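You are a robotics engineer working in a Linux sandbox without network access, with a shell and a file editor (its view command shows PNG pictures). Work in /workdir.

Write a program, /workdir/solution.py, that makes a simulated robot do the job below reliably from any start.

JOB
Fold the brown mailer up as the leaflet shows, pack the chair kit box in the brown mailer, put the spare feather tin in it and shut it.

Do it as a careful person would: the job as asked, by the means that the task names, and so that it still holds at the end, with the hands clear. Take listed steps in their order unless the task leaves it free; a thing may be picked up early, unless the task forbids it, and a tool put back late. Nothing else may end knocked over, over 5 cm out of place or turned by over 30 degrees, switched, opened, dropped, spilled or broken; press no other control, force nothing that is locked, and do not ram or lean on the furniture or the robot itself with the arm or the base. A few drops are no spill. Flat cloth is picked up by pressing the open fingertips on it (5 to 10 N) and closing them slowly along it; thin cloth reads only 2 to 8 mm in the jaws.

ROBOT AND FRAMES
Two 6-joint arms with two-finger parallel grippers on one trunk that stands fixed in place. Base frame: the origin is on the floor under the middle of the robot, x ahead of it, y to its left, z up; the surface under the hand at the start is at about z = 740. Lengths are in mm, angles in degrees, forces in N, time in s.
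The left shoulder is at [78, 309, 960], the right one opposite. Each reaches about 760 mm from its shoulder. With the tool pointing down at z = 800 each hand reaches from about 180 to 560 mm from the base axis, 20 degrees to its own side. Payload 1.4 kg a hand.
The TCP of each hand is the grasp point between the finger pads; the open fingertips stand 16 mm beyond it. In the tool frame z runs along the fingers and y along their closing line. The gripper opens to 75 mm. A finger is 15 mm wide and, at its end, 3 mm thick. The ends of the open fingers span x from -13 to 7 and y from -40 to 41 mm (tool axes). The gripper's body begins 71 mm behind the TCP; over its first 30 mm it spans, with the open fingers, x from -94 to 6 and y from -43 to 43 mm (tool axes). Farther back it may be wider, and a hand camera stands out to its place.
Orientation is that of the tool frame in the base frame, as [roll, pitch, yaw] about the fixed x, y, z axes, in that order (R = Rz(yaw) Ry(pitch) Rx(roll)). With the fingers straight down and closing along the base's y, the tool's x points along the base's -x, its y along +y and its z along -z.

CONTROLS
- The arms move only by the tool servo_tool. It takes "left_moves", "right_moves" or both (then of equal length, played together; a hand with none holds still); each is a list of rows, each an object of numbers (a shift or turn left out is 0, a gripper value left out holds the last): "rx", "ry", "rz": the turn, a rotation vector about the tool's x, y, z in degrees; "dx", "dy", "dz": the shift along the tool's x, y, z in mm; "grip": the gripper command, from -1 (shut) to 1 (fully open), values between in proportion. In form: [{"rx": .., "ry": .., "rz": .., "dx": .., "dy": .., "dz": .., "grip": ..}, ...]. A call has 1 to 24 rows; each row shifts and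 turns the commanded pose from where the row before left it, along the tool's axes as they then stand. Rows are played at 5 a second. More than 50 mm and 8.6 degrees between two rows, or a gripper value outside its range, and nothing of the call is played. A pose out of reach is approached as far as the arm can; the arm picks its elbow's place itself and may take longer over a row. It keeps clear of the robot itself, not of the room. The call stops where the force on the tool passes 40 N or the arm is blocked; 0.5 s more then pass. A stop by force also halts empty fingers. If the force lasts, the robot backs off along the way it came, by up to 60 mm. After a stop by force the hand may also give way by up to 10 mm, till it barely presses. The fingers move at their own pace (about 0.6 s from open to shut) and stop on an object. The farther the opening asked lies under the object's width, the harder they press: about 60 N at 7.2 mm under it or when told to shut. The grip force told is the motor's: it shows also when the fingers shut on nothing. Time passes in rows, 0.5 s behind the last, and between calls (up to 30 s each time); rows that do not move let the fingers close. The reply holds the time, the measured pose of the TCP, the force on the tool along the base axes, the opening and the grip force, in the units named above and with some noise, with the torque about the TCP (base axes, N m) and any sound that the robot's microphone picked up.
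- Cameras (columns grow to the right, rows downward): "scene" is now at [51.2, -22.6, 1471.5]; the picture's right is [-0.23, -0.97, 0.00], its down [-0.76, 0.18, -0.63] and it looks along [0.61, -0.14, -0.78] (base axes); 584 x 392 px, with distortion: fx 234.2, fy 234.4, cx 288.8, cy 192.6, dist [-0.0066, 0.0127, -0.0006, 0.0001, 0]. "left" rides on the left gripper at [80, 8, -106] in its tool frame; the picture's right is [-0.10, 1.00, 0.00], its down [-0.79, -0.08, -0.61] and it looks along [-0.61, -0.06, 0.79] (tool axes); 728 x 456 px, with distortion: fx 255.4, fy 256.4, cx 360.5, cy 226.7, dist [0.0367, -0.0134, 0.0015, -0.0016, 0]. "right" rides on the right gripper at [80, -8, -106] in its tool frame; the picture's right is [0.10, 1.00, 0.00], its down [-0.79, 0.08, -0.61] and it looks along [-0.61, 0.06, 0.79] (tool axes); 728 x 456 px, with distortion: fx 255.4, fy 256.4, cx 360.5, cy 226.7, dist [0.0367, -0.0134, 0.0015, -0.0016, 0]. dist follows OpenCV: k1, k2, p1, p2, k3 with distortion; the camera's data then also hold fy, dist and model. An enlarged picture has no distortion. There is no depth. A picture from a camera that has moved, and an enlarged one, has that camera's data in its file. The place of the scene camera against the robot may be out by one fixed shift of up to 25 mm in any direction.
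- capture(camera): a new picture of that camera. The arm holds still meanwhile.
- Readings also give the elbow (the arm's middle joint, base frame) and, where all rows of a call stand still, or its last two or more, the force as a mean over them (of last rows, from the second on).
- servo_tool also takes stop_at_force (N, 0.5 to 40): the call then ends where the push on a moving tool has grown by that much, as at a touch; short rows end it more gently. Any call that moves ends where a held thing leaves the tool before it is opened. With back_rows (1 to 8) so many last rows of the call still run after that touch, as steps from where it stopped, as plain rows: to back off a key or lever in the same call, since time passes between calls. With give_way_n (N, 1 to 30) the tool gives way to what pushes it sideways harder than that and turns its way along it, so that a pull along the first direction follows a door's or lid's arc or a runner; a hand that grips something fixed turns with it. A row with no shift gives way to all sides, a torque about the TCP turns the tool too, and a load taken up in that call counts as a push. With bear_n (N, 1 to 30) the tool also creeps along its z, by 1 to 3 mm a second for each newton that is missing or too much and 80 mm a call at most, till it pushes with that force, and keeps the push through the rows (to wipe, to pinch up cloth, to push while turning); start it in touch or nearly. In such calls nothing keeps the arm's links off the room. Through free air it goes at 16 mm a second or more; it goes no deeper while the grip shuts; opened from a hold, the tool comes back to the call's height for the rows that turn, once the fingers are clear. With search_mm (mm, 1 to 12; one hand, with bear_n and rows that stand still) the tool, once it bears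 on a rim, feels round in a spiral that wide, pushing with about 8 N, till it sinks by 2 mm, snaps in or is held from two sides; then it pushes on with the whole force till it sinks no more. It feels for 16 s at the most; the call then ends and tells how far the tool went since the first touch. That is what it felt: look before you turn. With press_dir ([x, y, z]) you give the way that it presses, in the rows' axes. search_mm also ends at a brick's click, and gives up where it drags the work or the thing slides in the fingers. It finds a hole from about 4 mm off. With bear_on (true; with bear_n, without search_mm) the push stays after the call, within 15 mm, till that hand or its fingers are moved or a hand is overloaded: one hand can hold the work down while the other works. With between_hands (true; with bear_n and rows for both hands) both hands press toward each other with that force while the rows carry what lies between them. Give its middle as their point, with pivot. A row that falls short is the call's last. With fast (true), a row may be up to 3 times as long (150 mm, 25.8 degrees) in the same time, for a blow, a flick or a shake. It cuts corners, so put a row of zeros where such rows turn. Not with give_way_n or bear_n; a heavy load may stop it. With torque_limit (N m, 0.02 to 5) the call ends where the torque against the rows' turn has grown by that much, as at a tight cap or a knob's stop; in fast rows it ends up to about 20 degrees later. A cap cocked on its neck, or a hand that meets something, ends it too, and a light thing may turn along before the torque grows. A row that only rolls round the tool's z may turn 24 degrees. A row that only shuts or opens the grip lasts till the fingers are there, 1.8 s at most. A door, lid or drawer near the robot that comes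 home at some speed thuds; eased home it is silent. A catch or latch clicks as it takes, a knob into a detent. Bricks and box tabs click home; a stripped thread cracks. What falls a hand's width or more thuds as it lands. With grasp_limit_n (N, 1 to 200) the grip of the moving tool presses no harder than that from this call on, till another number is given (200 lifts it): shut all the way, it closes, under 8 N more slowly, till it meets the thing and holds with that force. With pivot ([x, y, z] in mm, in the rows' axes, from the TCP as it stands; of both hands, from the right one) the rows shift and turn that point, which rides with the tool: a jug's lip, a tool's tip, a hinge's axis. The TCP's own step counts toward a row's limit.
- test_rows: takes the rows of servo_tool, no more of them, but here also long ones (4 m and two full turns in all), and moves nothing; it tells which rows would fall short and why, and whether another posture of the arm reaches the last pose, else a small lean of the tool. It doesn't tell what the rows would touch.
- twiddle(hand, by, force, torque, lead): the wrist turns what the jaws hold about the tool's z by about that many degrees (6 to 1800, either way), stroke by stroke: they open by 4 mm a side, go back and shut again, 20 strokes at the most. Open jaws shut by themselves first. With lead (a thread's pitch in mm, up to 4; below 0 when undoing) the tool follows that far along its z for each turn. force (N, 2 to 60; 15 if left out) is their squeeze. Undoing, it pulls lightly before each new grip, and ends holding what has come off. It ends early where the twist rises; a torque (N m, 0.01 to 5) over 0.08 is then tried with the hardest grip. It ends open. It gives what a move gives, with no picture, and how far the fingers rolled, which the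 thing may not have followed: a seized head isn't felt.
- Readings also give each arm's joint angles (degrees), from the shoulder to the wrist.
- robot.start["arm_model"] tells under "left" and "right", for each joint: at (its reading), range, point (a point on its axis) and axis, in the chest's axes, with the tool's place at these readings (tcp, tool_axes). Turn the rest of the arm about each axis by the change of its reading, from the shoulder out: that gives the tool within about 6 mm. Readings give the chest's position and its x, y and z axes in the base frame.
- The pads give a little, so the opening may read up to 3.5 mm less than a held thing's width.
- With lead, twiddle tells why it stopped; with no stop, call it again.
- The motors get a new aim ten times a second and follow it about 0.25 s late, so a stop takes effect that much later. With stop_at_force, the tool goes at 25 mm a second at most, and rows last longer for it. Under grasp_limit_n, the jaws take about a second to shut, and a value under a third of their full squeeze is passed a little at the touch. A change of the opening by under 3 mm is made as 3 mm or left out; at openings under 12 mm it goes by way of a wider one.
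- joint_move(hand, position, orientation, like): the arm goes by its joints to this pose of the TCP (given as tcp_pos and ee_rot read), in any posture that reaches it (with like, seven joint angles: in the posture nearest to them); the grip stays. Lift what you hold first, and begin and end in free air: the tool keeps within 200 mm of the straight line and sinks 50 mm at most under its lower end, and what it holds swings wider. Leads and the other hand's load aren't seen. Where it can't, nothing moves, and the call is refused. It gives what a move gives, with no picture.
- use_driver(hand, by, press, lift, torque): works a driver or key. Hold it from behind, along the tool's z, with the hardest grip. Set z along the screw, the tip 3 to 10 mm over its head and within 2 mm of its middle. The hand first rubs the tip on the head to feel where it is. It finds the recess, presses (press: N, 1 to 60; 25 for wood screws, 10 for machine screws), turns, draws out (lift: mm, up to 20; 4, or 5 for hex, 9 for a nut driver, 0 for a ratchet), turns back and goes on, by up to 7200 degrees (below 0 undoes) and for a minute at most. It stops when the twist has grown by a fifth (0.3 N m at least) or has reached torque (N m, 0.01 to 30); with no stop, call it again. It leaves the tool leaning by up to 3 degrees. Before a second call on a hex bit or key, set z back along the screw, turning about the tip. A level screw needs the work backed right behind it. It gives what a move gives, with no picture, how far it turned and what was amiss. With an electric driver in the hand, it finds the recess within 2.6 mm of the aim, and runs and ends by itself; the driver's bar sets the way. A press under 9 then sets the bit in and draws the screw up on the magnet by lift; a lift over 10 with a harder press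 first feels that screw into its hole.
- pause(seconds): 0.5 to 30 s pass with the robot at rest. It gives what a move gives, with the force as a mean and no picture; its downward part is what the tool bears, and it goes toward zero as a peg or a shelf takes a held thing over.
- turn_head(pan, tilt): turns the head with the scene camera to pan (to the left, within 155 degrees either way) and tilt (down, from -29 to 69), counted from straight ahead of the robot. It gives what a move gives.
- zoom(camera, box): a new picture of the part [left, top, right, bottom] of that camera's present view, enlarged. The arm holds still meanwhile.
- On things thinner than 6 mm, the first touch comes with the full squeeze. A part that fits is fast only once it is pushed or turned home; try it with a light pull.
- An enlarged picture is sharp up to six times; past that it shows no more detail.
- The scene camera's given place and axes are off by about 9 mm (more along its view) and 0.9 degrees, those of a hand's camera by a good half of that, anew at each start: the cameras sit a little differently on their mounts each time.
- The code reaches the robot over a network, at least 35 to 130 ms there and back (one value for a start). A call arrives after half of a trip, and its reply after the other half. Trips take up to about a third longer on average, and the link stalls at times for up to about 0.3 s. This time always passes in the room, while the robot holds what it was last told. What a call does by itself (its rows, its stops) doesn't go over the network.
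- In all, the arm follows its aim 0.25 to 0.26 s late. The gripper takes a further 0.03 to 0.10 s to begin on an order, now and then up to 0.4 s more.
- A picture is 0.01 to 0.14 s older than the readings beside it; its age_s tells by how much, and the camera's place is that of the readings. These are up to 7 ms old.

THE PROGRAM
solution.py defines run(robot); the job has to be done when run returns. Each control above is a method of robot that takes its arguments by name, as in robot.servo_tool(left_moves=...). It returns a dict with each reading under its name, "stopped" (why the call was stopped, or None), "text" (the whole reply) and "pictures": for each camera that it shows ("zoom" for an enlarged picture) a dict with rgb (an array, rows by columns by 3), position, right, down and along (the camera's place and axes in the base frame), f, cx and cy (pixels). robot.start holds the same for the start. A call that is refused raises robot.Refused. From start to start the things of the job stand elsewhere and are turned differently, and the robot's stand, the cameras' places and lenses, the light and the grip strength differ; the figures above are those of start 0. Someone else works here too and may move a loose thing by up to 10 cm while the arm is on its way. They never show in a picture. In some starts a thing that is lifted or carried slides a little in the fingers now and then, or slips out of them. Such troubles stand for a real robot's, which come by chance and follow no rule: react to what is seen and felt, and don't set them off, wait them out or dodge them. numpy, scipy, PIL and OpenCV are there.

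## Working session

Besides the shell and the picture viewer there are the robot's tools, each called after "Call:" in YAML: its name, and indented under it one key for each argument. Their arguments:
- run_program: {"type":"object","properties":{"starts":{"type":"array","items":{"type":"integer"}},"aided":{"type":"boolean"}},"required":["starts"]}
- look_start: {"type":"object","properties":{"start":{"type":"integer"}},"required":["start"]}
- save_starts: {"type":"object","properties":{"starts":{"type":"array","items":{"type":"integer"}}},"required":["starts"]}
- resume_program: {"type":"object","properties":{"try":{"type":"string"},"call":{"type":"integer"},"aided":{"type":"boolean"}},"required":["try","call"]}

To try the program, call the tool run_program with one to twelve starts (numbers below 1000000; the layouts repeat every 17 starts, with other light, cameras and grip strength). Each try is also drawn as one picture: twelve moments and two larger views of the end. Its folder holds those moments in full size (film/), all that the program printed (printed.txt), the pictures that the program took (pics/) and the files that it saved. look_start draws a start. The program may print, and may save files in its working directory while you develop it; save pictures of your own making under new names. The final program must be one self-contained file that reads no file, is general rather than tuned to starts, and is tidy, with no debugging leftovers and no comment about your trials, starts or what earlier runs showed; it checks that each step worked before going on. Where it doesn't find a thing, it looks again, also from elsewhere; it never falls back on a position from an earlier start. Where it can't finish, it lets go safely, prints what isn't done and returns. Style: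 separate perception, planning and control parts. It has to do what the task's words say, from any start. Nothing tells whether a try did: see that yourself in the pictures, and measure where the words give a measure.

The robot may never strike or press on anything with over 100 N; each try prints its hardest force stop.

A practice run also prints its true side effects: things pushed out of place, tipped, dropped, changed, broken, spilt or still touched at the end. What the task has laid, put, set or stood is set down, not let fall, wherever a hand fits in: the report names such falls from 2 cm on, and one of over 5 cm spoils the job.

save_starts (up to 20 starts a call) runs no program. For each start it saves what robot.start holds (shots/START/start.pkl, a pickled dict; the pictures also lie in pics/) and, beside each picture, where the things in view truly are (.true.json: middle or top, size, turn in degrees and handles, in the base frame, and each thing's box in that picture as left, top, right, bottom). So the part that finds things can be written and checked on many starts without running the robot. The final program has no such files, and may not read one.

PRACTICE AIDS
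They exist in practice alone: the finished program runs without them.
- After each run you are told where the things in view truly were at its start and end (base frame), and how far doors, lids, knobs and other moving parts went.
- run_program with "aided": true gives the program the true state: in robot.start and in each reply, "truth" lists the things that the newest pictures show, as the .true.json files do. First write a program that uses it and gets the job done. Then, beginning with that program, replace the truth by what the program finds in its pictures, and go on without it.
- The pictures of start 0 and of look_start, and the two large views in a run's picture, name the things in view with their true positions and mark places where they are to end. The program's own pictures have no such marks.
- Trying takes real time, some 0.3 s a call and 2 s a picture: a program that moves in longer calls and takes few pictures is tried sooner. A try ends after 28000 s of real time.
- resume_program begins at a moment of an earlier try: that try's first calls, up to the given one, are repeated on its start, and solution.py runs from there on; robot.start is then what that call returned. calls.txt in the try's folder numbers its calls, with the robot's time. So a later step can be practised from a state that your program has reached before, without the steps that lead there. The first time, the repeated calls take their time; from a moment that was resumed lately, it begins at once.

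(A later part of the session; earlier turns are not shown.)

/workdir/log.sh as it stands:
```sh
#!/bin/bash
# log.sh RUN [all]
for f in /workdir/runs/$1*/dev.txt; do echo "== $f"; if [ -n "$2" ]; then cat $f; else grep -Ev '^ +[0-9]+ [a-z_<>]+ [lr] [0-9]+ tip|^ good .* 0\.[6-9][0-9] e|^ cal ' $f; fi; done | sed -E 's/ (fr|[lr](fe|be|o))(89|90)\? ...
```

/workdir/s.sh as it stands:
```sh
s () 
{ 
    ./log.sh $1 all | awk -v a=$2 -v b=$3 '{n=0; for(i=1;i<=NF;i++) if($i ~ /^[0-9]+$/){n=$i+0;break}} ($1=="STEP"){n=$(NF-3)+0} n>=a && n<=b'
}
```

Call:
run_program:
  starts: [51,41,42,43,44,46]
  aided: true

```text
start 51: the program ran to its end; ended at 855 s after 367 calls; force stops 3, the hardest at 40 N; side effects: none; picture: runs/109_start51/film.png
truly, at the start (base frame, mm): brown mailer middle [408.0, -193.0, 741.0], turned -100.0 degrees; chair kit box middle [512.0, 184.0, 751.0], turned -18.0 degrees; brown mailer inside top [412.0, -193.0, 743.0], turned -100.0 degrees; spare feather tin middle [347.0, 88.0, 749.0], turned -21.0 degrees; brown mailer front wall middle [326.0, -178.0, 741.0], turned to 0.0 degrees (shut 90.0, open 0.0); brown mailer right front ear middle [306.0, -299.0, 741.0], turned to -0.0 degrees (shut 90.0, open 0.0); brown mailer left front ear middle [349.0, -58.0, 741.0], turned to -0.0 degrees (shut 90.0, open 0.0); brown mailer right outer wall middle [384.0, -327.0, 741.0], turned to -0.0 degrees (shut 90.0, open 0.0); brown mailer left outer wall middle [433.0, -59.0, 741.0], turned to -0.0 degrees (shut 90.0, open 0.0); brown mailer right wall top middle [378.0, -362.0, 741.0], turned to -0.0 degrees (shut 90.0, open 0.0); brown mailer back wall middle [491.0, -208.0, 741.0], turned to -0.0 degrees (shut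 90.0, open 0.0); brown mailer left wall top middle [439.0, -24.0, 741.0], turned to -0.0 degrees (shut 90.0, open 0.0); brown mailer right inner wall middle [372.0, -396.0, 741.0], turned to -0.0 degrees (shut 90.0, open 0.0); brown mailer right back ear middle [468.0, -328.0, 741.0], turned to 0.0 degrees (shut 90.0, open 0.0); brown mailer left back ear middle [511.0, -87.0, 741.0], turned to 0.0 degrees (shut 90.0, open 0.0); brown mailer left inner wall middle [445.0, 11.0, 741.0], turned to -0.0 degrees (shut 90.0, open 0.0)
truly, at the end (base frame, mm): brown mailer middle [357.0, -71.0, 741.0], turned -73.0 degrees; spare feather tin middle [340.0, -20.0, 752.0], turned -38.0 degrees; brown mailer right wall top middle [385.0, -167.0, 807.0], turned to 83.2 degrees (shut 90.0, open 0.0)
truly, parts that move: brown mailer front wall turns from 90 (shut) to 0 (open) degrees: 0 at the start, 0 to 128 on the way, 89.2 at the end; brown mailer right front ear turns from 90 (shut) to 0 (open) degrees: -0 at the start, -3.1 to 150.3 on the way, 89.4 at the end; brown mailer left front ear turns from 90 (shut) to 0 (open) degrees: -0 at the start, -0 to 154.3 on the way, 89.5 at the end; brown mailer right outer wall turns from 90 (shut) to 0 (open) degrees: -0 at the start, -0.3 to 90.4 on the way, 89.6 at the end; brown mailer left outer wall turns from 90 (shut) to 0 (open) degrees: -0 at the start, -0.1 to 90.4 on the way, 89.6 at the end; brown mailer right wall top turns from 90 (shut) to 0 (open) degrees: -0 at the start, -0.1 to 97.9 on the way, 83.2 at the end; brown mailer back wall turns from 90 (shut) to 0 (open) degrees: -0 at the start, -0.1 to 160.5 on the way, 91.2 at the end; brown mailer left wall top turns from 90 (shut) to 0 (open) degrees: -0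 at the start, -0 to 99.3 on the way, 81.9 at the end
0 1 2 Trouble in the step "fold the front wall up": the right hand was stopped: stopped in row 5 (right hand): the force on the tool passed its limit at 40 N (the readings are from after the stop); the commanded pose is now the measured one
2 2 2 Trouble in the step "fold the front wall up": the right hand was stopped: stopped in row 18 (right hand): the force on the tool passed its limit at 40 N (the readings are from after the stop); the commanded pose is now the measured one
2 2 Trouble in the step "fold the front wall up": the right hand was stopped: stopped in row 17 (right hand): the force on the tool passed its limit at 40 N (the readings are from after the stop); the commanded pose is now the measured one
2 3 4 5 6 7 8 9 10 11 12 13 14 15 DONE []

start 41: the program ran to its end; ended at 837 s after 349 calls; force stops 0; side effects: none; picture: runs/109_start41/film.png
truly, at the start (base frame, mm): brown mailer middle [408.0, -96.0, 741.0], turned -89.0 degrees; chair kit box middle [422.0, 315.0, 751.0], turned 169.0 degrees; brown mailer inside top [412.0, -96.0, 743.0], turned -89.0 degrees; spare feather tin middle [489.0, 209.0, 749.0], turned 166.0 degrees; brown mailer left inner wall middle [407.0, 111.0, 741.0], turned to -0.0 degrees (shut 90.0, open 0.0); brown mailer left wall top middle [407.0, 76.0, 741.0], turned to -0.0 degrees (shut 90.0, open 0.0); brown mailer left outer wall middle [407.0, 40.0, 741.0], turned to -0.0 degrees (shut 90.0, open 0.0); brown mailer left front ear middle [325.0, 26.0, 741.0], turned to -0.0 degrees (shut 90.0, open 0.0); brown mailer right inner wall middle [410.0, -303.0, 741.0], turned to -0.0 degrees (shut 90.0, open 0.0); brown mailer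 left back ear middle [490.0, 27.0, 741.0], turned to 0.0 degrees (shut 90.0, open 0.0); brown mailer right wall top middle [410.0, -268.0, 741.0], turned to -0.0 degrees (shut 90.0, open 0.0); brown mailer right outer wall middle [410.0, -232.0, 741.0], turned to -0.0 degrees (shut 90.0, open 0.0); brown mailer left lid wing middle [573.0, 21.0, 741.0], turned to 0.0 degrees (shut 90.0, open 0.0); brown mailer front wall middle [325.0, -97.0, 741.0], turned to 0.0 degrees (shut 90.0, open 0.0); brown mailer right front ear middle [327.0, -220.0, 741.0], turned to -0.0 degrees (shut 90.0, open 0.0); brown mailer back wall middle [493.0, -95.0, 741.0], turned to -0.0 degrees (shut 90.0, open 0.0)
truly, at the end (base frame, mm): brown mailer middle [357.0, -62.0, 741.0], turned -74.0 degrees; brown mailer inside top [361.0, -61.0, 743.0], turned -74.0 degrees; spare feather tin middle [338.0, -7.0, 752.0], turned 148.0 degrees; brown mailer right wall top middle [385.0, -158.0, 807.0], turned to 83.2 degrees (shut 90.0, open 0.0); brown mailer right outer wall middle [386.0, -161.0, 774.0], turned to 89.6 degrees (shut 90.0, open 0.0)
truly, parts that move: brown mailer left inner wall turns from 90 (shut) to 0 (open) degrees: -0 at the start, -0 to 110.1 on the way, 97.8 at the end; brown mailer left wall top turns from 90 (shut) to 0 (open) degrees: -0 at the start, -0.1 to 99.1 on the way, 81.5 at the end; brown mailer left outer wall turns from 90 (shut) to 0 (open) degrees: -0 at the start, -0.1 to 90.4 on the way, 89.6 at the end; brown mailer left front ear turns from 90 (shut) to 0 (open) degrees: -0 at the start, -0 to 151.7 on the way, 89.5 at the end; brown mailer right inner wall turns from 90 (shut) to 0 (open) degrees: -0 at the start, -0.1 to 110.3 on the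 way, 96.1 at the end; brown mailer left back ear turns from 90 (shut) to 0 (open) degrees: 0 at the start, -71.1 to 151 on the way, 89.5 at the end; brown mailer right wall top turns from 90 (shut) to 0 (open) degrees: -0 at the start, -0.1 to 98 on the way, 83.2 at the end; brown mailer right outer wall turns from 90 (shut) to 0 (open) degrees: -0 at the start, -0.2 to 90.4 on the way, 89.6 at the end
0 1 2 2 2 2 2 3 4 5 6 7 8 9 10 11 12 13 14 15 DONE []

start 42: the program ran to its end; ended at 905 s after 383 calls; force stops 1, the hardest at 40 N; side effects: none; picture: runs/109_start42/film.png
truly, at the start (base frame, mm): brown mailer middle [416.0, -217.0, 741.0], turned -58.0 degrees; chair kit box middle [488.0, 302.0, 751.0], turned 97.0 degrees; brown mailer inside top [419.0, -215.0, 743.0], turned -58.0 degrees; spare feather tin middle [362.0, 133.0, 749.0], turned -175.0 degrees; brown mailer left front ear middle [281.0, -157.0, 741.0], turned to -0.0 degrees (shut 90.0, open 0.0); brown mailer left outer wall middle [343.0, -102.0, 741.0], turned to -0.0 degrees (shut 90.0, open 0.0); brown mailer left inner wall middle [305.0, -42.0, 741.0], turned to -0.0 degrees (shut 90.0, open 0.0); brown mailer left wall top middle [324.0, -71.0, 741.0], turned to -0.0 degrees (shut 90.0, open 0.0); brown mailer front wall middle [345.0, -261.0, 741.0], turned to 0.0 degrees (shut 90.0, open 0.0); brown mailer left back ear middle [420.0, -69.0, 741.0], turned to 0.0 degrees (shut 90.0, open 0.0); brown mailer left lid wing middle [495.0, -30.0, 741.0], turned to 0.0 degrees (shut 90.0, open 0.0); brown mailer back wall middle [487.0, -172.0, 741.0], turned to -0.0 degrees (shut 90.0, open 0.0); brown mailer right front ear middle [412.0, -364.0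, 741.0], turned to -0.0 degrees (shut 90.0, open 0.0); brown mailer lid middle [557.0, -128.0, 741.0], turned to -0.0 degrees (shut 90.0, open 0.0); brown mailer right outer wall middle [489.0, -332.0, 741.0], turned to -0.0 degrees (shut 90.0, open 0.0); brown mailer right back ear middle [551.0, -276.0, 741.0], turned to 0.0 degrees (shut 90.0, open 0.0)
truly, at the end (base frame, mm): brown mailer middle [364.0, -71.0, 741.0], turned -74.0 degrees; spare feather tin middle [349.0, -19.0, 752.0], turned 166.0 degrees; brown mailer right wall top middle [392.0, -167.0, 807.0], turned to 81.6 degrees (shut 90.0, open 0.0); brown mailer right outer wall middle [393.0, -170.0, 774.0], turned to 89.6 degrees (shut 90.0, open 0.0); brown mailer right inner wall middle [391.0, -163.0, 776.0], turned to 97.7 degrees (shut 90.0, open 0.0)
truly, parts that move: brown mailer left front ear turns from 90 (shut) to 0 (open) degrees: -0 at the start, -0 to 152.9 on the way, 89.5 at the end; brown mailer left outer wall turns from 90 (shut) to 0 (open) degrees: -0 at the start, -0.1 to 90.4 on the way, 89.6 at the end; brown mailer left inner wall turns from 90 (shut) to 0 (open) degrees: -0 at the start, -0.1 to 110.4 on the way, 98.5 at the end; brown mailer left wall top turns from 90 (shut) to 0 (open) degrees: -0 at the start, -0.1 to 98.5 on the way, 80.8 at the end; brown mailer front wall turns from 90 (shut) to 0 (open) degrees: 0 at the start, 0 to 123.4 on the way, 89.2 at the end; brown mailer left back ear turns from 90 (shut) to 0 (open) degrees: 0 at the start, -64 to 152 on the way, 89.5 at the end; brown mailer left lid wing turns from 90 (shut) to 0 (open) degrees: 0 at the start, 0 to 172 on the way, 100.3 at the end; brown mailer back wall turns from 90 (shut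) to 0 (open) degrees: -0 at the start, -0.3 to 158.8 on the way, 91.2 at the end
0 1 2 2 2 Trouble in the step "fold the front wall up": the right hand was stopped: stopped in row 15 (right hand): the force on the tool passed its limit at 40 N (the readings are from after the stop); the commanded pose is now the measured one
2 2 2 3 4 5 6 7 8 9 10 11 12 13 14 15 DONE []

start 43: the program ran to its end; ended at 1058 s after 464 calls; force stops 2, the hardest at 40 N; side effects: none; picture: runs/109_start43/film.png
truly, at the start (base frame, mm): brown mailer middle [445.0, -173.0, 741.0], turned -97.0 degrees; chair kit box middle [432.0, 157.0, 751.0], turned 117.0 degrees; brown mailer inside top [449.0, -173.0, 743.0], turned -97.0 degrees; spare feather tin middle [301.0, 21.0, 749.0], turned 55.0 degrees; brown mailer right front ear middle [348.0, -284.0, 741.0], turned to -0.0 degrees (shut 90.0, open 0.0); brown mailer front wall middle [362.0, -162.0, 741.0], turned to 0.0 degrees (shut 90.0, open 0.0); brown mailer right outer wall middle [428.0, -308.0, 741.0], turned to -0.0 degrees (shut 90.0, open 0.0); brown mailer right wall top middle [423.0, -343.0, 741.0], turned to -0.0 degrees (shut 90.0, open 0.0); brown mailer right inner wall middle [419.0, -378.0, 741.0], turned to -0.0 degrees (shut 90.0, open 0.0); brown mailer left front ear middle [379.0, -41.0, 741.0], turned to -0.0 degrees (shut 90.0, open 0.0); brown mailer right back ear middle [511.0, -305.0, 741.0], turned to 0.0 degrees (shut 90.0, open 0.0); brown mailer back wall middle [529.0, -184.0, 741.0], turned to -0.0 degrees (shut 90.0, open 0.0); brown mailer left outer wall middle [463.0, -38.0, 741.0], turned to -0.0 degrees (shut 90.0, open 0.0); brown mailer left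 wall top middle [467.0, -2.0, 741.0], turned to -0.0 degrees (shut 90.0, open 0.0); brown mailer left back ear middle [543.0, -62.0, 741.0], turned to 0.0 degrees (shut 90.0, open 0.0); brown mailer right lid wing middle [595.0, -309.0, 741.0], turned to 0.0 degrees (shut 90.0, open 0.0)
truly, at the end (base frame, mm): brown mailer middle [348.0, -65.0, 741.0], turned -72.0 degrees; spare feather tin middle [328.0, -10.0, 752.0], turned 34.0 degrees; brown mailer right wall top middle [378.0, -160.0, 807.0], turned to 83.3 degrees (shut 90.0, open 0.0)
truly, parts that move: brown mailer right front ear turns from 90 (shut) to 0 (open) degrees: -0 at the start, -0 to 150.3 on the way, 89.4 at the end; brown mailer front wall turns from 90 (shut) to 0 (open) degrees: 0 at the start, 0 to 127.2 on the way, 89.2 at the end; brown mailer right outer wall turns from 90 (shut) to 0 (open) degrees: -0 at the start, -0 to 90.4 on the way, 89.6 at the end; brown mailer right wall top turns from 90 (shut) to 0 (open) degrees: -0 at the start, -0.1 to 98 on the way, 83.3 at the end; brown mailer right inner wall turns from 90 (shut) to 0 (open) degrees: -0 at the start, -0.1 to 108.7 on the way, 96 at the end; brown mailer left front ear turns from 90 (shut) to 0 (open) degrees: -0 at the start, -0 to 154.7 on the way, 89.5 at the end; brown mailer right back ear turns from 90 (shut) to 0 (open) degrees: 0 at the start, -67.5 to 147.3 on the way, 89.4 at the end; brown mailer back wall turns from 90 (shut) to 0 (open) degrees: -0 at the start, -0.5 to 160 on the way, 91.2 at the end
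0 Trouble in the step "calibrate the left hand": the blank has moved, or was seen too seldom
0 1 2 Trouble in the step "fold the front wall up": the right hand was stopped: stopped in row 5 (right hand): the force on the tool passed its limit at 40 N (the readings are from after the stop); the commanded pose is now the measured one
2 2 2 Trouble in the step "fold the front wall up": the right hand was stopped: stopped in row 1 (right hand): the force on the tool passed its limit at 40 N (the readings are from after the stop); the commanded pose is now the measured one
2 2 2 2 3 Trouble in the step "fold the back wall up": the tin is not in the fingers
3 4 5 6 7 8 9 10 11 12 13 14 15 DONE []

start 44: the program ran to its end; ended at 1009 s after 413 calls; force stops 2, the hardest at 40 N; side effects: none; picture: runs/109_start44/film.png
truly, at the start (base frame, mm): brown mailer middle [395.0, -289.0, 741.0], turned -76.0 degrees; chair kit box middle [488.0, 100.0, 751.0], turned 144.0 degrees; brown mailer inside top [399.0, -288.0, 743.0], turned -76.0 degrees; spare feather tin middle [385.0, 109.0, 749.0], turned 115.0 degrees; brown mailer front wall middle [314.0, -310.0, 741.0], turned to 0.0 degrees (shut 90.0, open 0.0); brown mailer left front ear middle [285.0, -191.0, 741.0], turned to -0.0 degrees (shut 90.0, open 0.0); brown mailer back wall middle [476.0, -269.0, 741.0], turned to -0.0 degrees (shut 90.0, open 0.0); brown mailer right front ear middle [345.0, -429.0, 741.0], turned to -0.0 degrees (shut 90.0, open 0.0); brown mailer left outer wall middle [361.0, -158.0, 741.0], turned to -0.0 degrees (shut 90.0, open 0.0); brown mailer right outer wall middle [429.0, -421.0, 741.0], turned to -0.0 degrees (shut 90.0, open 0.0); brown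 mailer left wall top middle [352.0, -123.0, 741.0], turned to -0.0 degrees (shut 90.0, open 0.0); brown mailer left back ear middle [444.0, -150.0, 741.0], turned to 0.0 degrees (shut 90.0, open 0.0); brown mailer right back ear middle [505.0, -388.0, 741.0], turned to 0.0 degrees (shut 90.0, open 0.0); brown mailer right wall top middle [438.0, -456.0, 741.0], turned to -0.0 degrees (shut 90.0, open 0.0); brown mailer left inner wall middle [344.0, -89.0, 741.0], turned to -0.0 degrees (shut 90.0, open 0.0); brown mailer lid middle [556.0, -248.0, 741.0], turned to -0.0 degrees (shut 90.0, open 0.0)
truly, at the end (base frame, mm): brown mailer middle [356.0, -49.0, 741.0], turned -73.0 degrees; spare feather tin middle [339.0, 5.0, 752.0], turned 96.0 degrees; brown mailer right wall top middle [385.0, -145.0, 807.0], turned to 80.6 degrees (shut 90.0, open 0.0)
truly, parts that move: brown mailer front wall turns from 90 (shut) to 0 (open) degrees: 0 at the start, 0 to 125.8 on the way, 89.2 at the end; brown mailer left front ear turns from 90 (shut) to 0 (open) degrees: -0 at the start, -0 to 156.5 on the way, 89.5 at the end; brown mailer back wall turns from 90 (shut) to 0 (open) degrees: -0 at the start, -0.2 to 159.5 on the way, 91.2 at the end; brown mailer right front ear turns from 90 (shut) to 0 (open) degrees: -0 at the start, -0.5 to 151.7 on the way, 89.5 at the end; brown mailer left outer wall turns from 90 (shut) to 0 (open) degrees: -0 at the start, -0.1 to 90.4 on the way, 89.6 at the end; brown mailer right outer wall turns from 90 (shut) to 0 (open) degrees: -0 at the start, -0 to 90.4 on the way, 89.6 at the end; brown mailer left wall top turns from 90 (shut) to 0 (open) degrees: -0 at the start, -0.1 to 99.3 on the way, 81.1 at the end; brown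 mailer left back ear turns from 90 (shut) to 0 (open) degrees: 0 at the start, -66.2 to 150 on the way, 89.5 at the end
0 1 2 2 Trouble in the step "fold the front wall up": the right hand was stopped: stopped in row 16 (right hand): the force on the tool passed its limit at 40 N (the readings are from after the stop); the commanded pose is now the measured one
2 2 2 Trouble in the step "fold the front wall up": the right hand was stopped: stopped in row 17 (right hand): the force on the tool passed its limit at 40 N (the readings are from after the stop); the commanded pose is now the measured one
2 3 Trouble in the step "fold the back wall up": the finger missed the lid
3 4 5 6 7 8 9 10 11 12 13 14 15 DONE []

start 46: the program ran to its end; ended at 939 s after 381 calls; force stops 0; side effects: none; picture: runs/109_start46/film.png
truly, at the start (base frame, mm): brown mailer middle [329.0, -244.0, 741.0], turned -91.0 degrees; chair kit box middle [233.0, 151.0, 751.0], turned 85.0 degrees; brown mailer inside top [333.0, -244.0, 743.0], turned -91.0 degrees; spare feather tin middle [364.0, 66.0, 749.0], turned -46.0 degrees; brown mailer right outer wall middle [327.0, -380.0, 741.0], turned to -0.0 degrees (shut 90.0, open 0.0); brown mailer back wall middle [413.0, -246.0, 741.0], turned to -0.0 degrees (shut 90.0, open 0.0); brown mailer right back ear middle [410.0, -368.0, 741.0], turned to 0.0 degrees (shut 90.0, open 0.0); brown mailer right wall top middle [326.0, -416.0, 741.0], turned to -0.0 degrees (shut 90.0, open 0.0); brown mailer front wall middle [245.0, -243.0, 741.0], turned to 0.0 degrees (shut 90.0, open 0.0); brown mailer right front ear middle [245.0, -366.0, 741.0], turned to -0.0 degrees (shut 90.0, open 0.0); brown mailer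 right inner wall middle [326.0, -451.0, 741.0], turned to -0.0 degrees (shut 90.0, open 0.0); brown mailer right lid wing middle [493.0, -363.0, 741.0], turned to 0.0 degrees (shut 90.0, open 0.0); brown mailer lid middle [496.0, -247.0, 741.0], turned to -0.0 degrees (shut 90.0, open 0.0); brown mailer left back ear middle [414.0, -123.0, 741.0], turned to 0.0 degrees (shut 90.0, open 0.0); brown mailer left outer wall middle [331.0, -108.0, 741.0], turned to -0.0 degrees (shut 90.0, open 0.0); brown mailer left front ear middle [249.0, -120.0, 741.0], turned to -0.0 degrees (shut 90.0, open 0.0)
truly, at the end (base frame, mm): brown mailer middle [358.0, -71.0, 741.0], turned -73.0 degrees; spare feather tin middle [340.0, -19.0, 752.0], turned -122.0 degrees; brown mailer right wall top middle [387.0, -167.0, 807.0], turned to 81.1 degrees (shut 90.0, open 0.0); brown mailer right outer wall middle [388.0, -170.0, 774.0], turned to 89.6 degrees (shut 90.0, open 0.0); brown mailer right inner wall middle [386.0, -164.0, 776.0], turned to 98.2 degrees (shut 90.0, open 0.0)
truly, parts that move: brown mailer right outer wall turns from 90 (shut) to 0 (open) degrees: -0 at the start, -0 to 90.4 on the way, 89.6 at the end; brown mailer back wall turns from 90 (shut) to 0 (open) degrees: -0 at the start, -0.1 to 160.8 on the way, 91.2 at the end; brown mailer right back ear turns from 90 (shut) to 0 (open) degrees: 0 at the start, -72.3 to 149.4 on the way, 89.5 at the end; brown mailer right wall top turns from 90 (shut) to 0 (open) degrees: -0 at the start, -0.1 to 97.9 on the way, 81.1 at the end; brown mailer front wall turns from 90 (shut) to 0 (open) degrees: 0 at the start, 0 to 126.6 on the way, 89.2 at the end; brown mailer right front ear turns from 90 (shut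) to 0 (open) degrees: -0 at the start, -0 to 150.1 on the way, 89.5 at the end; brown mailer right inner wall turns from 90 (shut) to 0 (open) degrees: -0 at the start, -0 to 110.2 on the way, 98.2 at the end; brown mailer right lid wing turns from 90 (shut) to 0 (open) degrees: 0 at the start, 0 to 172 on the way, 99.9 at the end
0 1 2 Trouble in the step "fold the front wall up": the right hand fell short
2 2 2 2 2 3 4 5 6 7 8 9 10 11 12 Trouble in the step "pack the tin": the tin is not in the fingers
12 13 14 15 DONE []
```

```bash
cd /workdir; ./brief.sh 109
```

```text
== /workdir/runs/109_start41/dev.txt
survey [411.4 -102.2 1.1] leaflet [596 324 0] table [255 -510] {kit: [421.5, 307.5, -11 ], tin: [488.5, 202.5, 0 ]}
 [0@8] [1@36] [2@63] [2@81] [2@99] [2@106] [2@113] [3@121] C [4@157] [5@170] C [6@179] C slip@194 click [7@208] C [8@228] C [9@236] slip@243 slip@246 click [10@256] [11@265] C [12@286] [13@299] C [14@312] [15@330] slip@340 slip@342 
END 349 836.5 real 913 [357 -63 17] e[0.1 0.3 0.7] fr90? ba92? li87? tu88? lfe90? lbe90? lo90? lt82? li97? lw90? rfe90 rbe90? ro90 rt82 ri97? rw90?
== /workdir/runs/109_start42/dev.txt
survey [421.2 -209 32.1] leaflet [604 242 -1] table [260 -595] {kit: [496.5, 309.5, -83 ], tin: [368.5, 139.5, 0 ]}
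 [0@8] [1@38] [2@70] [2@88] [2@106]  
  TROUBLE 109 the right hand was stopped: stopped in row 15 (right hand): the force on the tool passed its limit at 40 N  ['roll_front_wall', 'move', 'move', 'play', 'play']
  [2@115] [2@122] [2@129] [3@137] C aside-tin [4@196] [5@209] C [6@217] slip@230 click slip@236 [7@246] C [8@266] C [9@274] slip@282 click [10@293] [11@302] C [12@324] [13@337] C [14@350] [15@368] 
END 383 905.1 real 933 [356 -68 16] e[0.7 -0.5 -0.1] fr90? ba91? li85? tu88? lfe90? lbe90? lo90? lt82? li97? lw90? rfe90 rbe90? ro90 rt82 ri97 rw90?
== /workdir/runs/109_start43/dev.txt
survey [457.9 -174.9 -8.4] leaflet [600 258 -2] table [265 -610] {kit: [450.5, 154 , -64 ], tin: [318 , 20.5, 0 ]}
 [0@8] 
  TROUBLE 49 the blank has moved, or was seen too seldom ['calibrate']
  [0@52] [1@85] [2@111]  
  TROUBLE 115 the right hand was stopped: stopped in row 5 (right hand): the force on the tool passed its limit at 40 N  ['crack_front_wall', 'grip', 'play', 'play']
  [2@121] [2@139] [2@157]  
  TROUBLE 169 the right hand was stopped: stopped in row 1 (right hand): the force on the tool passed its limit at 40 N  ['crack_front_wall', 'grip', 'play', 'play']
  {171 0.40 e[2.4 -1.3 0.7] fr63(3)} [2@175] [2@193] [2@200] [2@207] {215 0.66 e[-0.2 -0.4 0 ] fr63(73)} [3@215] aside-tin aside-tin 
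  TROUBLE 234 the tin is not in the fingers ['prepare', 'g', 'set_aside', 'transfer', 'transfer', 'pick_up']
  {236 0.62 e[-0.2 -0.4 0 ] fr62(73)} [3@239] aside-tin {252 0.59 e[-0.2 -0.4 0 ] fr62(73)} C [4@283] [5@296] C [6@304] C click [7@326] C [8@345] C [9@353] C slip@363 click {373 0.32 e[1.6 -1.7 0.1] } [10@373] [11@382] C [12@404] [13@417] C  [14@430] [15@449] 
END 464 1058.1 real 1102 [349 -66 17] e[-1.7 -0.7 0.1] fr90? ba91? li88? tu88? lfe90? lbe90? lo90? lt82? li97? lw90? rfe90 rbe90? ro90? rt82 ri97? rw90?
== /workdir/runs/109_start44/dev.txt
survey [402.3 -302 13.5] leaflet [608 190 -2] table [260 -670] {kit: [502.5, 85 , -37 ], tin: [398 , 95.5, 0 ]}
 [0@8] [1@36] [2@64] [2@82]  
  TROUBLE 85 the right hand was stopped: stopped in row 16 (right hand): the force on the tool passed its limit at 40 N  ['roll_front_wall', 'move', 'move', 'play', 'play']
  [2@91] [2@98] [2@105]  
  TROUBLE 108 the right hand was stopped: stopped in row 17 (right hand): the force on the tool passed its limit at 40 N  ['roll_front_wall', 'move', 'move', 'play', 'play']
  [2@114] [3@122] aside-tin C 
  TROUBLE 169 the finger missed the lid ['lever_under_lid']
  [3@176] [4@207] [5@220] aside-kit C [6@251] slip@264 click [7@274] C [8@295] C [9@303] slip@311 click [10@321] [11@330] C [12@352] [13@365] C [14@378] [15@396] C 
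END 413 1009.2 real 1063 [345 -52 16] e[1.4 -1.2 -0.4] fr90? ba91? li84? tu88? lfe90? lbe90? lo90? lt82? li97? lw90? rfe90 rbe90? ro90? rt82 ri97? rw90?
== /workdir/runs/109_start46/dev.txt
survey [332.8 -238.4 -1.2] leaflet [450 210 1] table [110 -650] {kit: [238.5, 156 , 85 ], tin: [368.5, 70.5, 0 ]}
 [0@8] [1@37] [2@66]  
  TROUBLE 81 the right hand fell short ['crack_front_wall', 'move', 'move', 'play', 'play']
  [2@87] [2@105] [2@111] [2@117] [2@123] [3@131] aside-tin C {169 0.35 e[0.6 0.6 0 ] } [4@180] C [5@195] C C [6@206] C slip@222 click [7@232] C [8@253] C [9@265] C click [10@283] [11@292] C [12@313] 
  TROUBLE 317 the tin is not in the fingers ['transfer', 'transfer', 'pick_up']
  [12@322] [13@335] C [14@348] [15@366] 
END 381 938.5 real 1003 [352 -68 17] e[-0.1 -1 0.2] fr90? ba91? li85? tu88? lfe90? lbe90? lo90? lt82? li97? lw90? rfe90 rbe90? ro90 rt82 ri97 rw90?
== /workdir/runs/109_start51/dev.txt
survey [402.5 -202 -9.5] leaflet [606 222 3] table [300 -610] {kit: [502., 175., -18], tin: [338.5, 76.5, 0 ]}
 [0@8] [1@35] [2@67]  
  TROUBLE 78 the right hand was stopped: stopped in row 5 (right hand): the force on the tool passed its limit at 40 N  ['crack_front_wall', 'grip', 'play', 'play']
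  [2@84] [2@102] [2@109]  
  TROUBLE 112 the right hand was stopped: stopped in row 18 (right hand): the force on the tool passed its limit at 40 N  ['roll_front_wall', 'move', 'move', 'play', 'play']
  [2@118] [2@125]  
  TROUBLE 128 the right hand was stopped: stopped in row 17 (right hand): the force on the tool passed its limit at 40 N  ['roll_front_wall', 'move', 'move', 'play', 'play']
  [2@134] [3@142] aside-tin C [4@190] [5@203] C [6@211] C click [7@233] C [8@252] [9@258] C click [10@277] [11@286] C [12@307] [13@320] C  [14@333] [15@352] 
END 367 854.6 real 924 [356 -70 17] e[-2.1 -1.4 -0.1] fr90? ba91? li89? tu88? lfe90? lbe90? lo90? lt82? li97? lw90? rfe90 rbe90? ro90? rt82 ri97? rw90?
```

View /workdir/runs/109_start44/film.png

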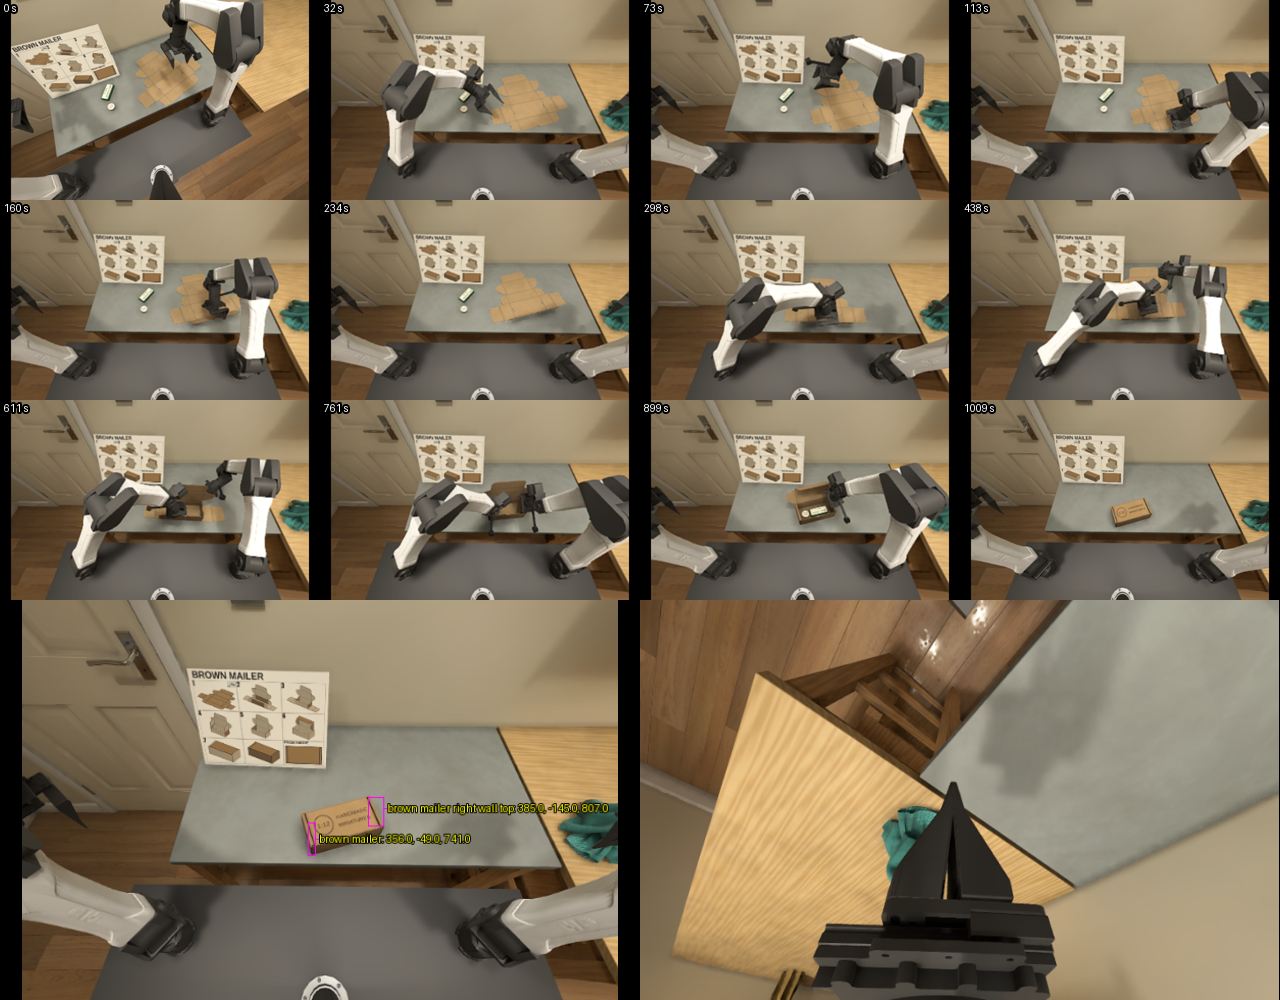

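```bash
cd /workdir; . s.sh; s 109_start51 66 134 | cut -c1-170
```

```text
 66 park r 18 tip [-135 -357 239] lead [-1 -0 2] 0.6 F [-1 1 -2] w 75.0
 look 67 0.71:265 [407 -188 -10] e[0.8 0 -0 ] 
STEP 2 fold the front wall up call 67 t=88.3 real 92 
 68 approach r 10 tip [-83 -61 45] lead [-3 1 -2] 0.4 F [3 -0 1] w 70.0
 look 69 0.68:200 [411 -190 -10] e[0.8 0 -0 ] 
 70 crack_front_wall r 12 tip [-89 -62 2] lead [-42 -19 -25] 10.0 F [-2 -3 26] w 69.8
 71 crack_front_wall r 6 tip [-87 -61 3] lead [-44 -20 -26] 10.8 F [-3 -4 24] w 62.6
 72 crack_front_wall r 2 tip [-88 -61 3] lead [-43 -20 -26] 10.7 F [-4 -3 23] w 60.9
 73 crack_front_wall r 7 tip [-82 -60 17] lead [-11 -15 -32] 5.9 F [-0 -3 19] w 60.8
 75 crack_front_wall r 2 tip [-86 -60 18] lead [-7 -15 -33] 5.7 F [-1 -3 19] w 69.3
 76 crack_front_wall r 4 tip [-88 -58 9] lead [2 -2 2] 0.6 F [3 -1 -4] w 69.8
 77 crack_front_wall r 9 tip [-88 -60 3] lead [-43 -20 -26] 10.4 F [-2 -3 23] w 69.6
 >> 78 stopped in row 5 (right hand): the force on the tool passed its limit at 40 N (the readings are from after the stop); the commanded pose is now the measured one
 78 crack_front_wall r 6 tip [-83 -56 7] lead [-0 0 0] 0.0 F [0 -1 1] w 60.0
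TROUBLE 78 the right hand was stopped: stopped in row 5 (right hand): the force on the tool passed its limit at 40 N (the readings are from after the stop); the commanded
 79 back_off r 10 tip [-89 -70 75] lead [4 -0 5] 1.5 F [-0 0 -3] w 75.0
 look 80 0.70:202/0.71:202/0.70:199/0.48:160 [417 -188 -10] e[-0.2 0.1 0.4] fr9
 anchor 81 right [-1.3 0.7 -1.6] None
 82 park r 9 tip [-138 -368 244] lead [0 -1 -0] 0.2 F [-3 2 -2] w 75.0
 look 83 0.70:264/0.70:263/0.70:262/0.51:210 [417 -188 -10] e[-0.2 -0.7 0.4] fr9
 good 84 kit [510 187 -18] 0.93 e[-1.6 -0.8 -0.5]
 good 84 tin [346 89 0] 0.84 e[-0.8 -2 0 ]
STEP 2 fold the front wall up call 84 t=120.2 real 124 
 85 approach r 10 tip [-84 -61 42] lead [-2 1 0] 0.5 F [0 -2 2] w 70.0
 look 86 0.71:198 [417 -188 -10] e[-0.2 0.1 0.4] fr9
 87 crack_front_wall r 12 tip [-87 -62 3] lead [-44 -19 -27] 10.3 F [-2 -3 23] w 69.8
 88 crack_front_wall r 6 tip [-86 -62 3] lead [-46 -20 -27] 10.6 F [-2 -3 21] w 63.1
 89 crack_front_wall r 2 tip [-86 -62 3] lead [-46 -20 -27] 10.6 F [-1 -3 22] w 63.1
 90 crack_front_wall r 7 tip [-80 -61 17] lead [-13 -15 -33] 5.7 F [2 -2 18] w 62.1
 92 crack_front_wall r 2 tip [-84 -61 19] lead [-10 -15 -34] 5.7 F [1 -2 20] w 69.4
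 93 crack_front_wall r 4 tip [-86 -60 11] lead [1 -0 0] 0.4 F [-0 0 -2] w 70.0
 94 crack_front_wall r 9 tip [-87 -60 3] lead [-45 -21 -27] 10.6 F [-4 -5 23] w 69.9
 95 crack_front_wall r 6 tip [-86 -60 3] lead [-46 -21 -27] 11.1 F [-2 -2 24] w 61.5
 96 crack_front_wall r 2 tip [-86 -60 3] lead [-46 -21 -27] 11.1 F [-1 -4 23] w 61.5
 97 crack_front_wall r 11 tip [-76 -59 23] lead [-2 -14 -41] 5.7 F [1 -2 18] w 58.9
 99 crack_front_wall r 2 tip [-79 -59 25] lead [0 -14 -43] 6.1 F [1 -1 18] w 69.2
 100 crack_front_wall r 5 tip [-85 -60 9] lead [-1 -0 1] 0.6 F [5 -0 -4] w 69.9
 101 crack_front_wall r 2 tip [-86 -59 71] lead [1 -1 1] 0.6 F [1 -1 -4] w 69.9
 look 102 0.66:184/0.65:183 [418 -188 -10] e[0.6 -0.9 0.4] fr24
STEP 2 fold the front wall up call 102 t=162.5 real 164 
 103 approach r 1 tip [-79 -59 74] lead [-0 -1 0] 0.3 F [-1 0 1] w 74.9
 look 104 0.63:185 [418 -187 -10] e[0.6 -0.1 0.4] fr24
 106 roll_front_wall r 25 tip [-73 -60 22] lead [3 -13 -41] 5.8 F [-1 -2 16] w 56.6
 108 roll_front_wall r 17 tip [-78 -61 89] lead [-1 1 -0] 0.4 F [5 1 -2] w 75.0
 look 109 0.62:180/0.62:179 [418 -187 -10] e[-0.6 -0.1 0.4] fr31
STEP 2 fold the front wall up call 109 t=180.4 real 179 
 110 approach r 1 tip [-76 -36 77] lead [0 1 -3] 0.4 F [-3 -2 2] w 75.0
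 look 111 0.61:176 [418 -188 -10] e[-0.6 -0.9 0.8] fr31
 >> 112 stopped in row 18 (right hand): the force on the tool passed its limit at 40 N (the readings are from after the stop); the commanded pose is now the measured one
 112 roll_front_wall r 26 tip [-71 -33 7] lead [-0 -0 0] 0.0 F [2 0 0] w 65.3
TROUBLE 112 the right hand was stopped: stopped in row 18 (right hand): the force on the tool passed its limit at 40 N (the readings are from after the stop); the command
 113 back_off r 10 tip [-75 -47 76] lead [4 -0 3] 1.5 F [-2 1 -2] w 74.6
 look 114 0.63:172/0.64:172/0.63:173/0.63:170 [426 -185 -10] e[0 -0.7 0.2] fr32
 anchor 115 right [-0.2 0.1 -0.5] None
 116 park r 10 tip [-147 -373 242] lead [2 0 2] 0.4 F [-1 2 -2] w 74.6
 look 117 0.66:249/0.66:248/0.66:249/0.66:246 [426 -185 -10] e[0 -0.7 0.5] fr32
 good 118 kit [510 187 -18] 0.93 e[-1.6 -0.8 -0.5]
 good 118 tin [346 89 0] 0.83 e[-0.8 -2 0 ]
STEP 2 fold the front wall up call 118 t=195.0 real 197 
 119 approach r 10 tip [-76 -34 74] lead [1 -1 0] 0.1 F [-5 -1 1] w 74.6
 look 120 0.61:176 [426 -185 -10] e[0 -0.7 0.2] fr32
 122 roll_front_wall r 26 tip [-61 -35 20] lead [-7 -15 -43] 5.7 F [2 -1 16] w 49.8
 124 roll_front_wall r 18 tip [-74 -35 89] lead [-2 0 -0] 0.2 F [4 0 0] w 74.9
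 look 125 0.61:163/0.57:162 [426 -185 -10] e[0 -0.7 0.2] fr45
STEP 2 fold the front wall up call 125 t=216.3 real 215 
 126 approach r 1 tip [-67 -35 75] lead [1 0 -1] 0.3 F [-1 0 1] w 74.9
 look 127 0.61:167 [426 -185 -10] e[0 0.1 0.2] fr45
 >> 128 stopped in row 17 (right hand): the force on the tool passed its limit at 40 N (the readings are from after the stop); the commanded pose is now the measured one
 128 roll_front_wall r 33 tip [-60 -32 8] lead [0 0 0] 0.0 F [2 -1 0] w 65.3
TROUBLE 128 the right hand was stopped: stopped in row 17 (right hand): the force on the tool passed its limit at 40 N (the readings are from after the stop); the command
 129 back_off r 10 tip [-65 -48 75] lead [5 0 5] 1.3 F [-3 1 -1] w 74.8
 look 130 0.63:171/0.63:170/0.63:171/0.63:170 [440 -184 -10] e[0.2 -0.4 0.5] fr44
 anchor 131 right [-0.6 0.8 -1.3] None
 132 park r 10 tip [-162 -377 241] lead [1 1 3] 0.4 F [0 -0 -1] w 74.8
 look 133 0.64:243/0.64:241/0.64:242/0.64:242 [440 -184 -10] e[0.2 -0.4 0.5] fr45?
 good 134 kit [510 187 -18] 0.93 e[-1.6 -0.8 -0.5]
 good 134 tin [346 89 0] 0.83 e[-0.8 -2 0 ]
STEP 2 fold the front wall up call 134 t=232.1 real 231 
```

```bash
cd /workdir; sed -n '/^def pressing/,/^class /p' src/a_model.py
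```

```text
def pressing(hand, q, contact, force):
    """The joint aim at which the soft arm, held at q, pushes with that force at the tool's point."""
    posture = forward(hand, q)
    return q + np.degrees(turn(levers(posture, posture.p + posture.R @ contact), force) / JOINT_STIFFNESS)


class Calibration:
```

```bash
cd /workdir; . s.sh; s 109_start43 215 246 | cut -c1-150; echo; s 109_start46 313 326 | cut -c1-150;  s 109_start46 68 84 | cut -c1-190
```

```text
 look 215 0.66:193/0.66:192 [427 -168 -13] e[-0.2 -0.4 0 ] fr63(73)
STEP 3 fold the back wall up call 215 t=388.8 real 369 
 set_aside 215 tin
 216 park r 17 tip [-129 -393 243] lead [-2 -2 -0] 0.2 F [2 -2 2] w 75.0
 look 217 0.68:271 [427 -168 -13] e[-0.2 -0.4 0 ] fr63?
 good 218 kit [438 153 -64] 0.88 e[-2.7 -1.3 0.4]
 good 218 tin [305 19 0] 0.76 e[-0.8 -2.1 -0 ]
 anchor 219 left [0.1 0.1 0.1] None
 220 pick_up l 15 tip [-64 315 76] lead [0 -0 -0] 0.2 F [-3 1 0] w 75.0
 good 221 kit [439 155 -64] 0.92 e[-1.7 1.2 0.4]
 222 pick_up l 5 tip [-62 316 8] lead [-1 1 -2] 0.4 F [-0 -1 1] w 75.0
 223 pick_up l 6 tip [-63 317 6] lead [-0 1 -0] 0.1 F [1 -0 1] w 44.8
 224 transfer l 17 tip [-185 456 22] lead [-1 2 -0] 0.2 F [0 0 1] w 44.8
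 225 transfer l 4 tip [-186 456 6] lead [-0 1 -2] 0.1 F [-1 -1 1] w 44.8
 226 transfer l 3 tip [-186 456 6] lead [-1 1 -2] 0.2 F [0 -0 1] w 54.9
 227 transfer l 6 tip [-206 457 86] lead [0 0 3] 0.3 F [-0 -1 -1] w 54.9
 228 park l 15 tip [-358 630 245] lead [-1 1 1] 0.3 F [-1 -3 -3] w 54.9
 look 229 0.67:274 [427 -168 -13] e[-0.2 -0.4 0 ] fr62?
 good 230 kit [352 315 -65] 0.89 e[-2.8 -3.5 -0.6]
 good 230 tin [305 19 0] 0.75 e[-0.8 -2.1 -0 ]
 set_aside 230 tin
 231 pick_up l 15 tip [-162 155 78] lead [0 -1 -2] 0.1 F [-0 -0 0] w 74.9
 good 232 tin [305 21 0] 0.77 e[-1.3 -0.6 -0 ]
 233 pick_up l 5 tip [-163 154 8] lead [0 2 -2] 0.3 F [-3 2 2] w 74.9
 234 pick_up l 6 tip [-163 156 6] lead [0 -0 0] 0.2 F [0 1 -0] w 0.0
TROUBLE 234 the tin is not in the fingers ['prepare', 'g', 'set_aside', 'transfer', 'transfer', 'pick_up']
 MOVED 235 chair kit box [432 157 751] [-90 162 0]
 MOVED 235 spare feather tin [301 21 749] [71 69 0]
 235 back_off l 10 tip [-162 156 77] lead [1 -2 3] 0.5 F [-5 1 -1] w 0.0
 look 236 0.62:185/0.62:184/0.18:56/0.35:91/0.42:101 [427 -168 -13] e[-0.2 -0.4 0 ] fr62(73)
 237 park l 15 tip [-360 632 245] lead [1 -1 1] 0.2 F [-2 -4 -3] w 0.0
 look 238 0.66:272/0.67:273/0.23:97/0.39:133/0.42:149 [427 -168 -13] e[-0.2 -0.4 0 ] fr62?
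 good 239 kit [351 316 -65] 0.89 e[-3.3 -2.5 -0.6]
 good 239 tin [377 86 0] 0.81 e[-1.5 -2.3 -0 ]
STEP 3 fold the back wall up call 239 t=454.5 real 450 
 set_aside 239 tin
 240 pick_up l 14 tip [-108 236 77] lead [0 -0 -1] 0.3 F [-2 -0 0] w 75.0
 good 241 tin [378 89 0] 0.86 e[-1 0.7 -0 ]
 242 pick_up l 5 tip [-107 237 8] lead [-1 2 -2] 0.4 F [1 1 1] w 75.0
 243 pick_up l 6 tip [-108 237 6] lead [0 1 -0] 0.1 F [-1 0 -0] w 44.1
 244 transfer l 16 tip [-35 369 24] lead [-1 1 -2] 0.3 F [1 -1 2] w 44.1
 245 transfer l 4 tip [-35 369 7] lead [-1 1 -3] 0.4 F [-8 -1 3] w 44.1
 246 transfer l 3 tip [-36 369 6] lead [-1 0 -2] 0.3 F [-1 -1 0] w 55.1

 good 313 kit [370 -106 -57] 0.93 e[1.8 -0.9 -0.8]
 good 313 kit [368 -106 -57] 0.93 e[0.3 -0.4 -0.8]
 good 313 tin [340 278 0] 0.83 e[-0.3 -1 0 ]
 314 pick_up l 14 tip [188 309 77] lead [-1 2 -1] 0.5 F [3 -1 1] w 75.0
 good 315 tin [340 278 0] 0.84 e[0.2 -1 0 ]
 316 pick_up l 5 tip [190 309 6] lead [-2 1 0] 0.4 F [-2 0 2] w 75.0
 317 pick_up l 6 tip [188 310 5] lead [-1 1 1] 0.3 F [0 -0 1] w 0.0
TROUBLE 317 the tin is not in the fingers ['transfer', 'transfer', 'pick_up']
 MOVED 318 chair kit box [233 151 751] [141 -260 3]
 MOVED 318 spare feather tin [345 275 749] [54 -23 0]
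 318 back_off l 10 tip [187 325 74] lead [2 0 3] 0.4 F [0 -1 -1] w 0.0
 look 319 0.55:202 [355 -84 34] e[-1.1 -1.3 -0.3] ba88 li-21 tu72 lw3(0)
 320 park l 14 tip [214 589 244] lead [-0 0 1] 0.5 F [-1 -1 0] w 0.0
 look 321 0.54:197 [355 -84 34] e[-1.1 -1.3 -0.3] ba88? li-21? tu72? lw3?
 good 322 tin [395 254 0] 0.83 e[1.3 -1.3 0 ]
 323 pick_up l 9 tip [222 258 76] lead [-2 2 0] 0.5 F [2 -2 1] w 75.0
 good 324 tin [395 254 0] 0.89 e[1.3 -1.3 0 ]
 325 pick_up l 5 tip [221 258 8] lead [-1 2 -2] 0.4 F [0 -0 1] w 75.0
 326 pick_up l 6 tip [220 259 6] lead [0 1 0] 0.2 F [-0 1 1] w 44.1
 look 68 0.69:192 [323 -241 -1] e[0.8 -0.8 -0 ] 
 69 place_blank r 21 tip [23 3 61] lead [2 -2 2] 0.7 F [-0 -1 -3] w 75.0
 look 70 0.70:202 [324 -241 -1] e[0.5 -0.8 -0 ] 
 71 approach r 1 tip [1 0 35] lead [-1 -0 -2] 0.5 F [2 -0 2] w 75.0
 look 72 0.69:194 [324 -240 -1] e[0.5 0 -0 ] 
 73 place_blank r 21 tip [23 1 62] lead [1 -1 1] 0.7 F [-0 0 -4] w 75.0
 look 74 0.67:216 [327 -241 -1] e[0.7 0.2 -0 ] 
 75 approach r 1 tip [2 0 34] lead [-2 -0 -1] 0.3 F [6 -0 -2] w 75.0
 look 76 0.67:215 [327 -241 -1] e[0.7 0.2 -0 ] 
 77 place_blank r 21 tip [23 1 62] lead [2 -0 1] 0.3 F [0 1 -1] w 75.0
 look 78 0.68:223 [330 -240 -1] e[0.3 0 -0 ] 
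 79 approach r 12 tip [-86 59 43] lead [1 1 -1] 0.5 F [1 1 -0] w 69.9
 look 80 0.53:93 [330 -240 -1] e[0.3 0 -0 ] 
 >> 81 right hand out of reach, approached as far as the arm can: row 10 (row 10: the arm would meet the robot's body; short by 4.0 mm and 1.0 degrees)
 81 crack_front_wall r 10 tip [-86 62 3] lead [-0 0 0] 0.0 F [1 1 16] w 69.9
TROUBLE 81 the right hand fell short ['crack_front_wall', 'move', 'move', 'play', 'play']
 82 back_off r 10 tip [-106 64 57] lead [15 9 19] 4.9 F [1 -0 -1] w 75.0
 look 83 0.57:97/0.55:93/0.57:95/0.55:77 [332 -241 -1] e[-0.1 0.4 -0.3] fr5(0)
 anchor 84 right [-0.8 -0.8 -1.1] None
```

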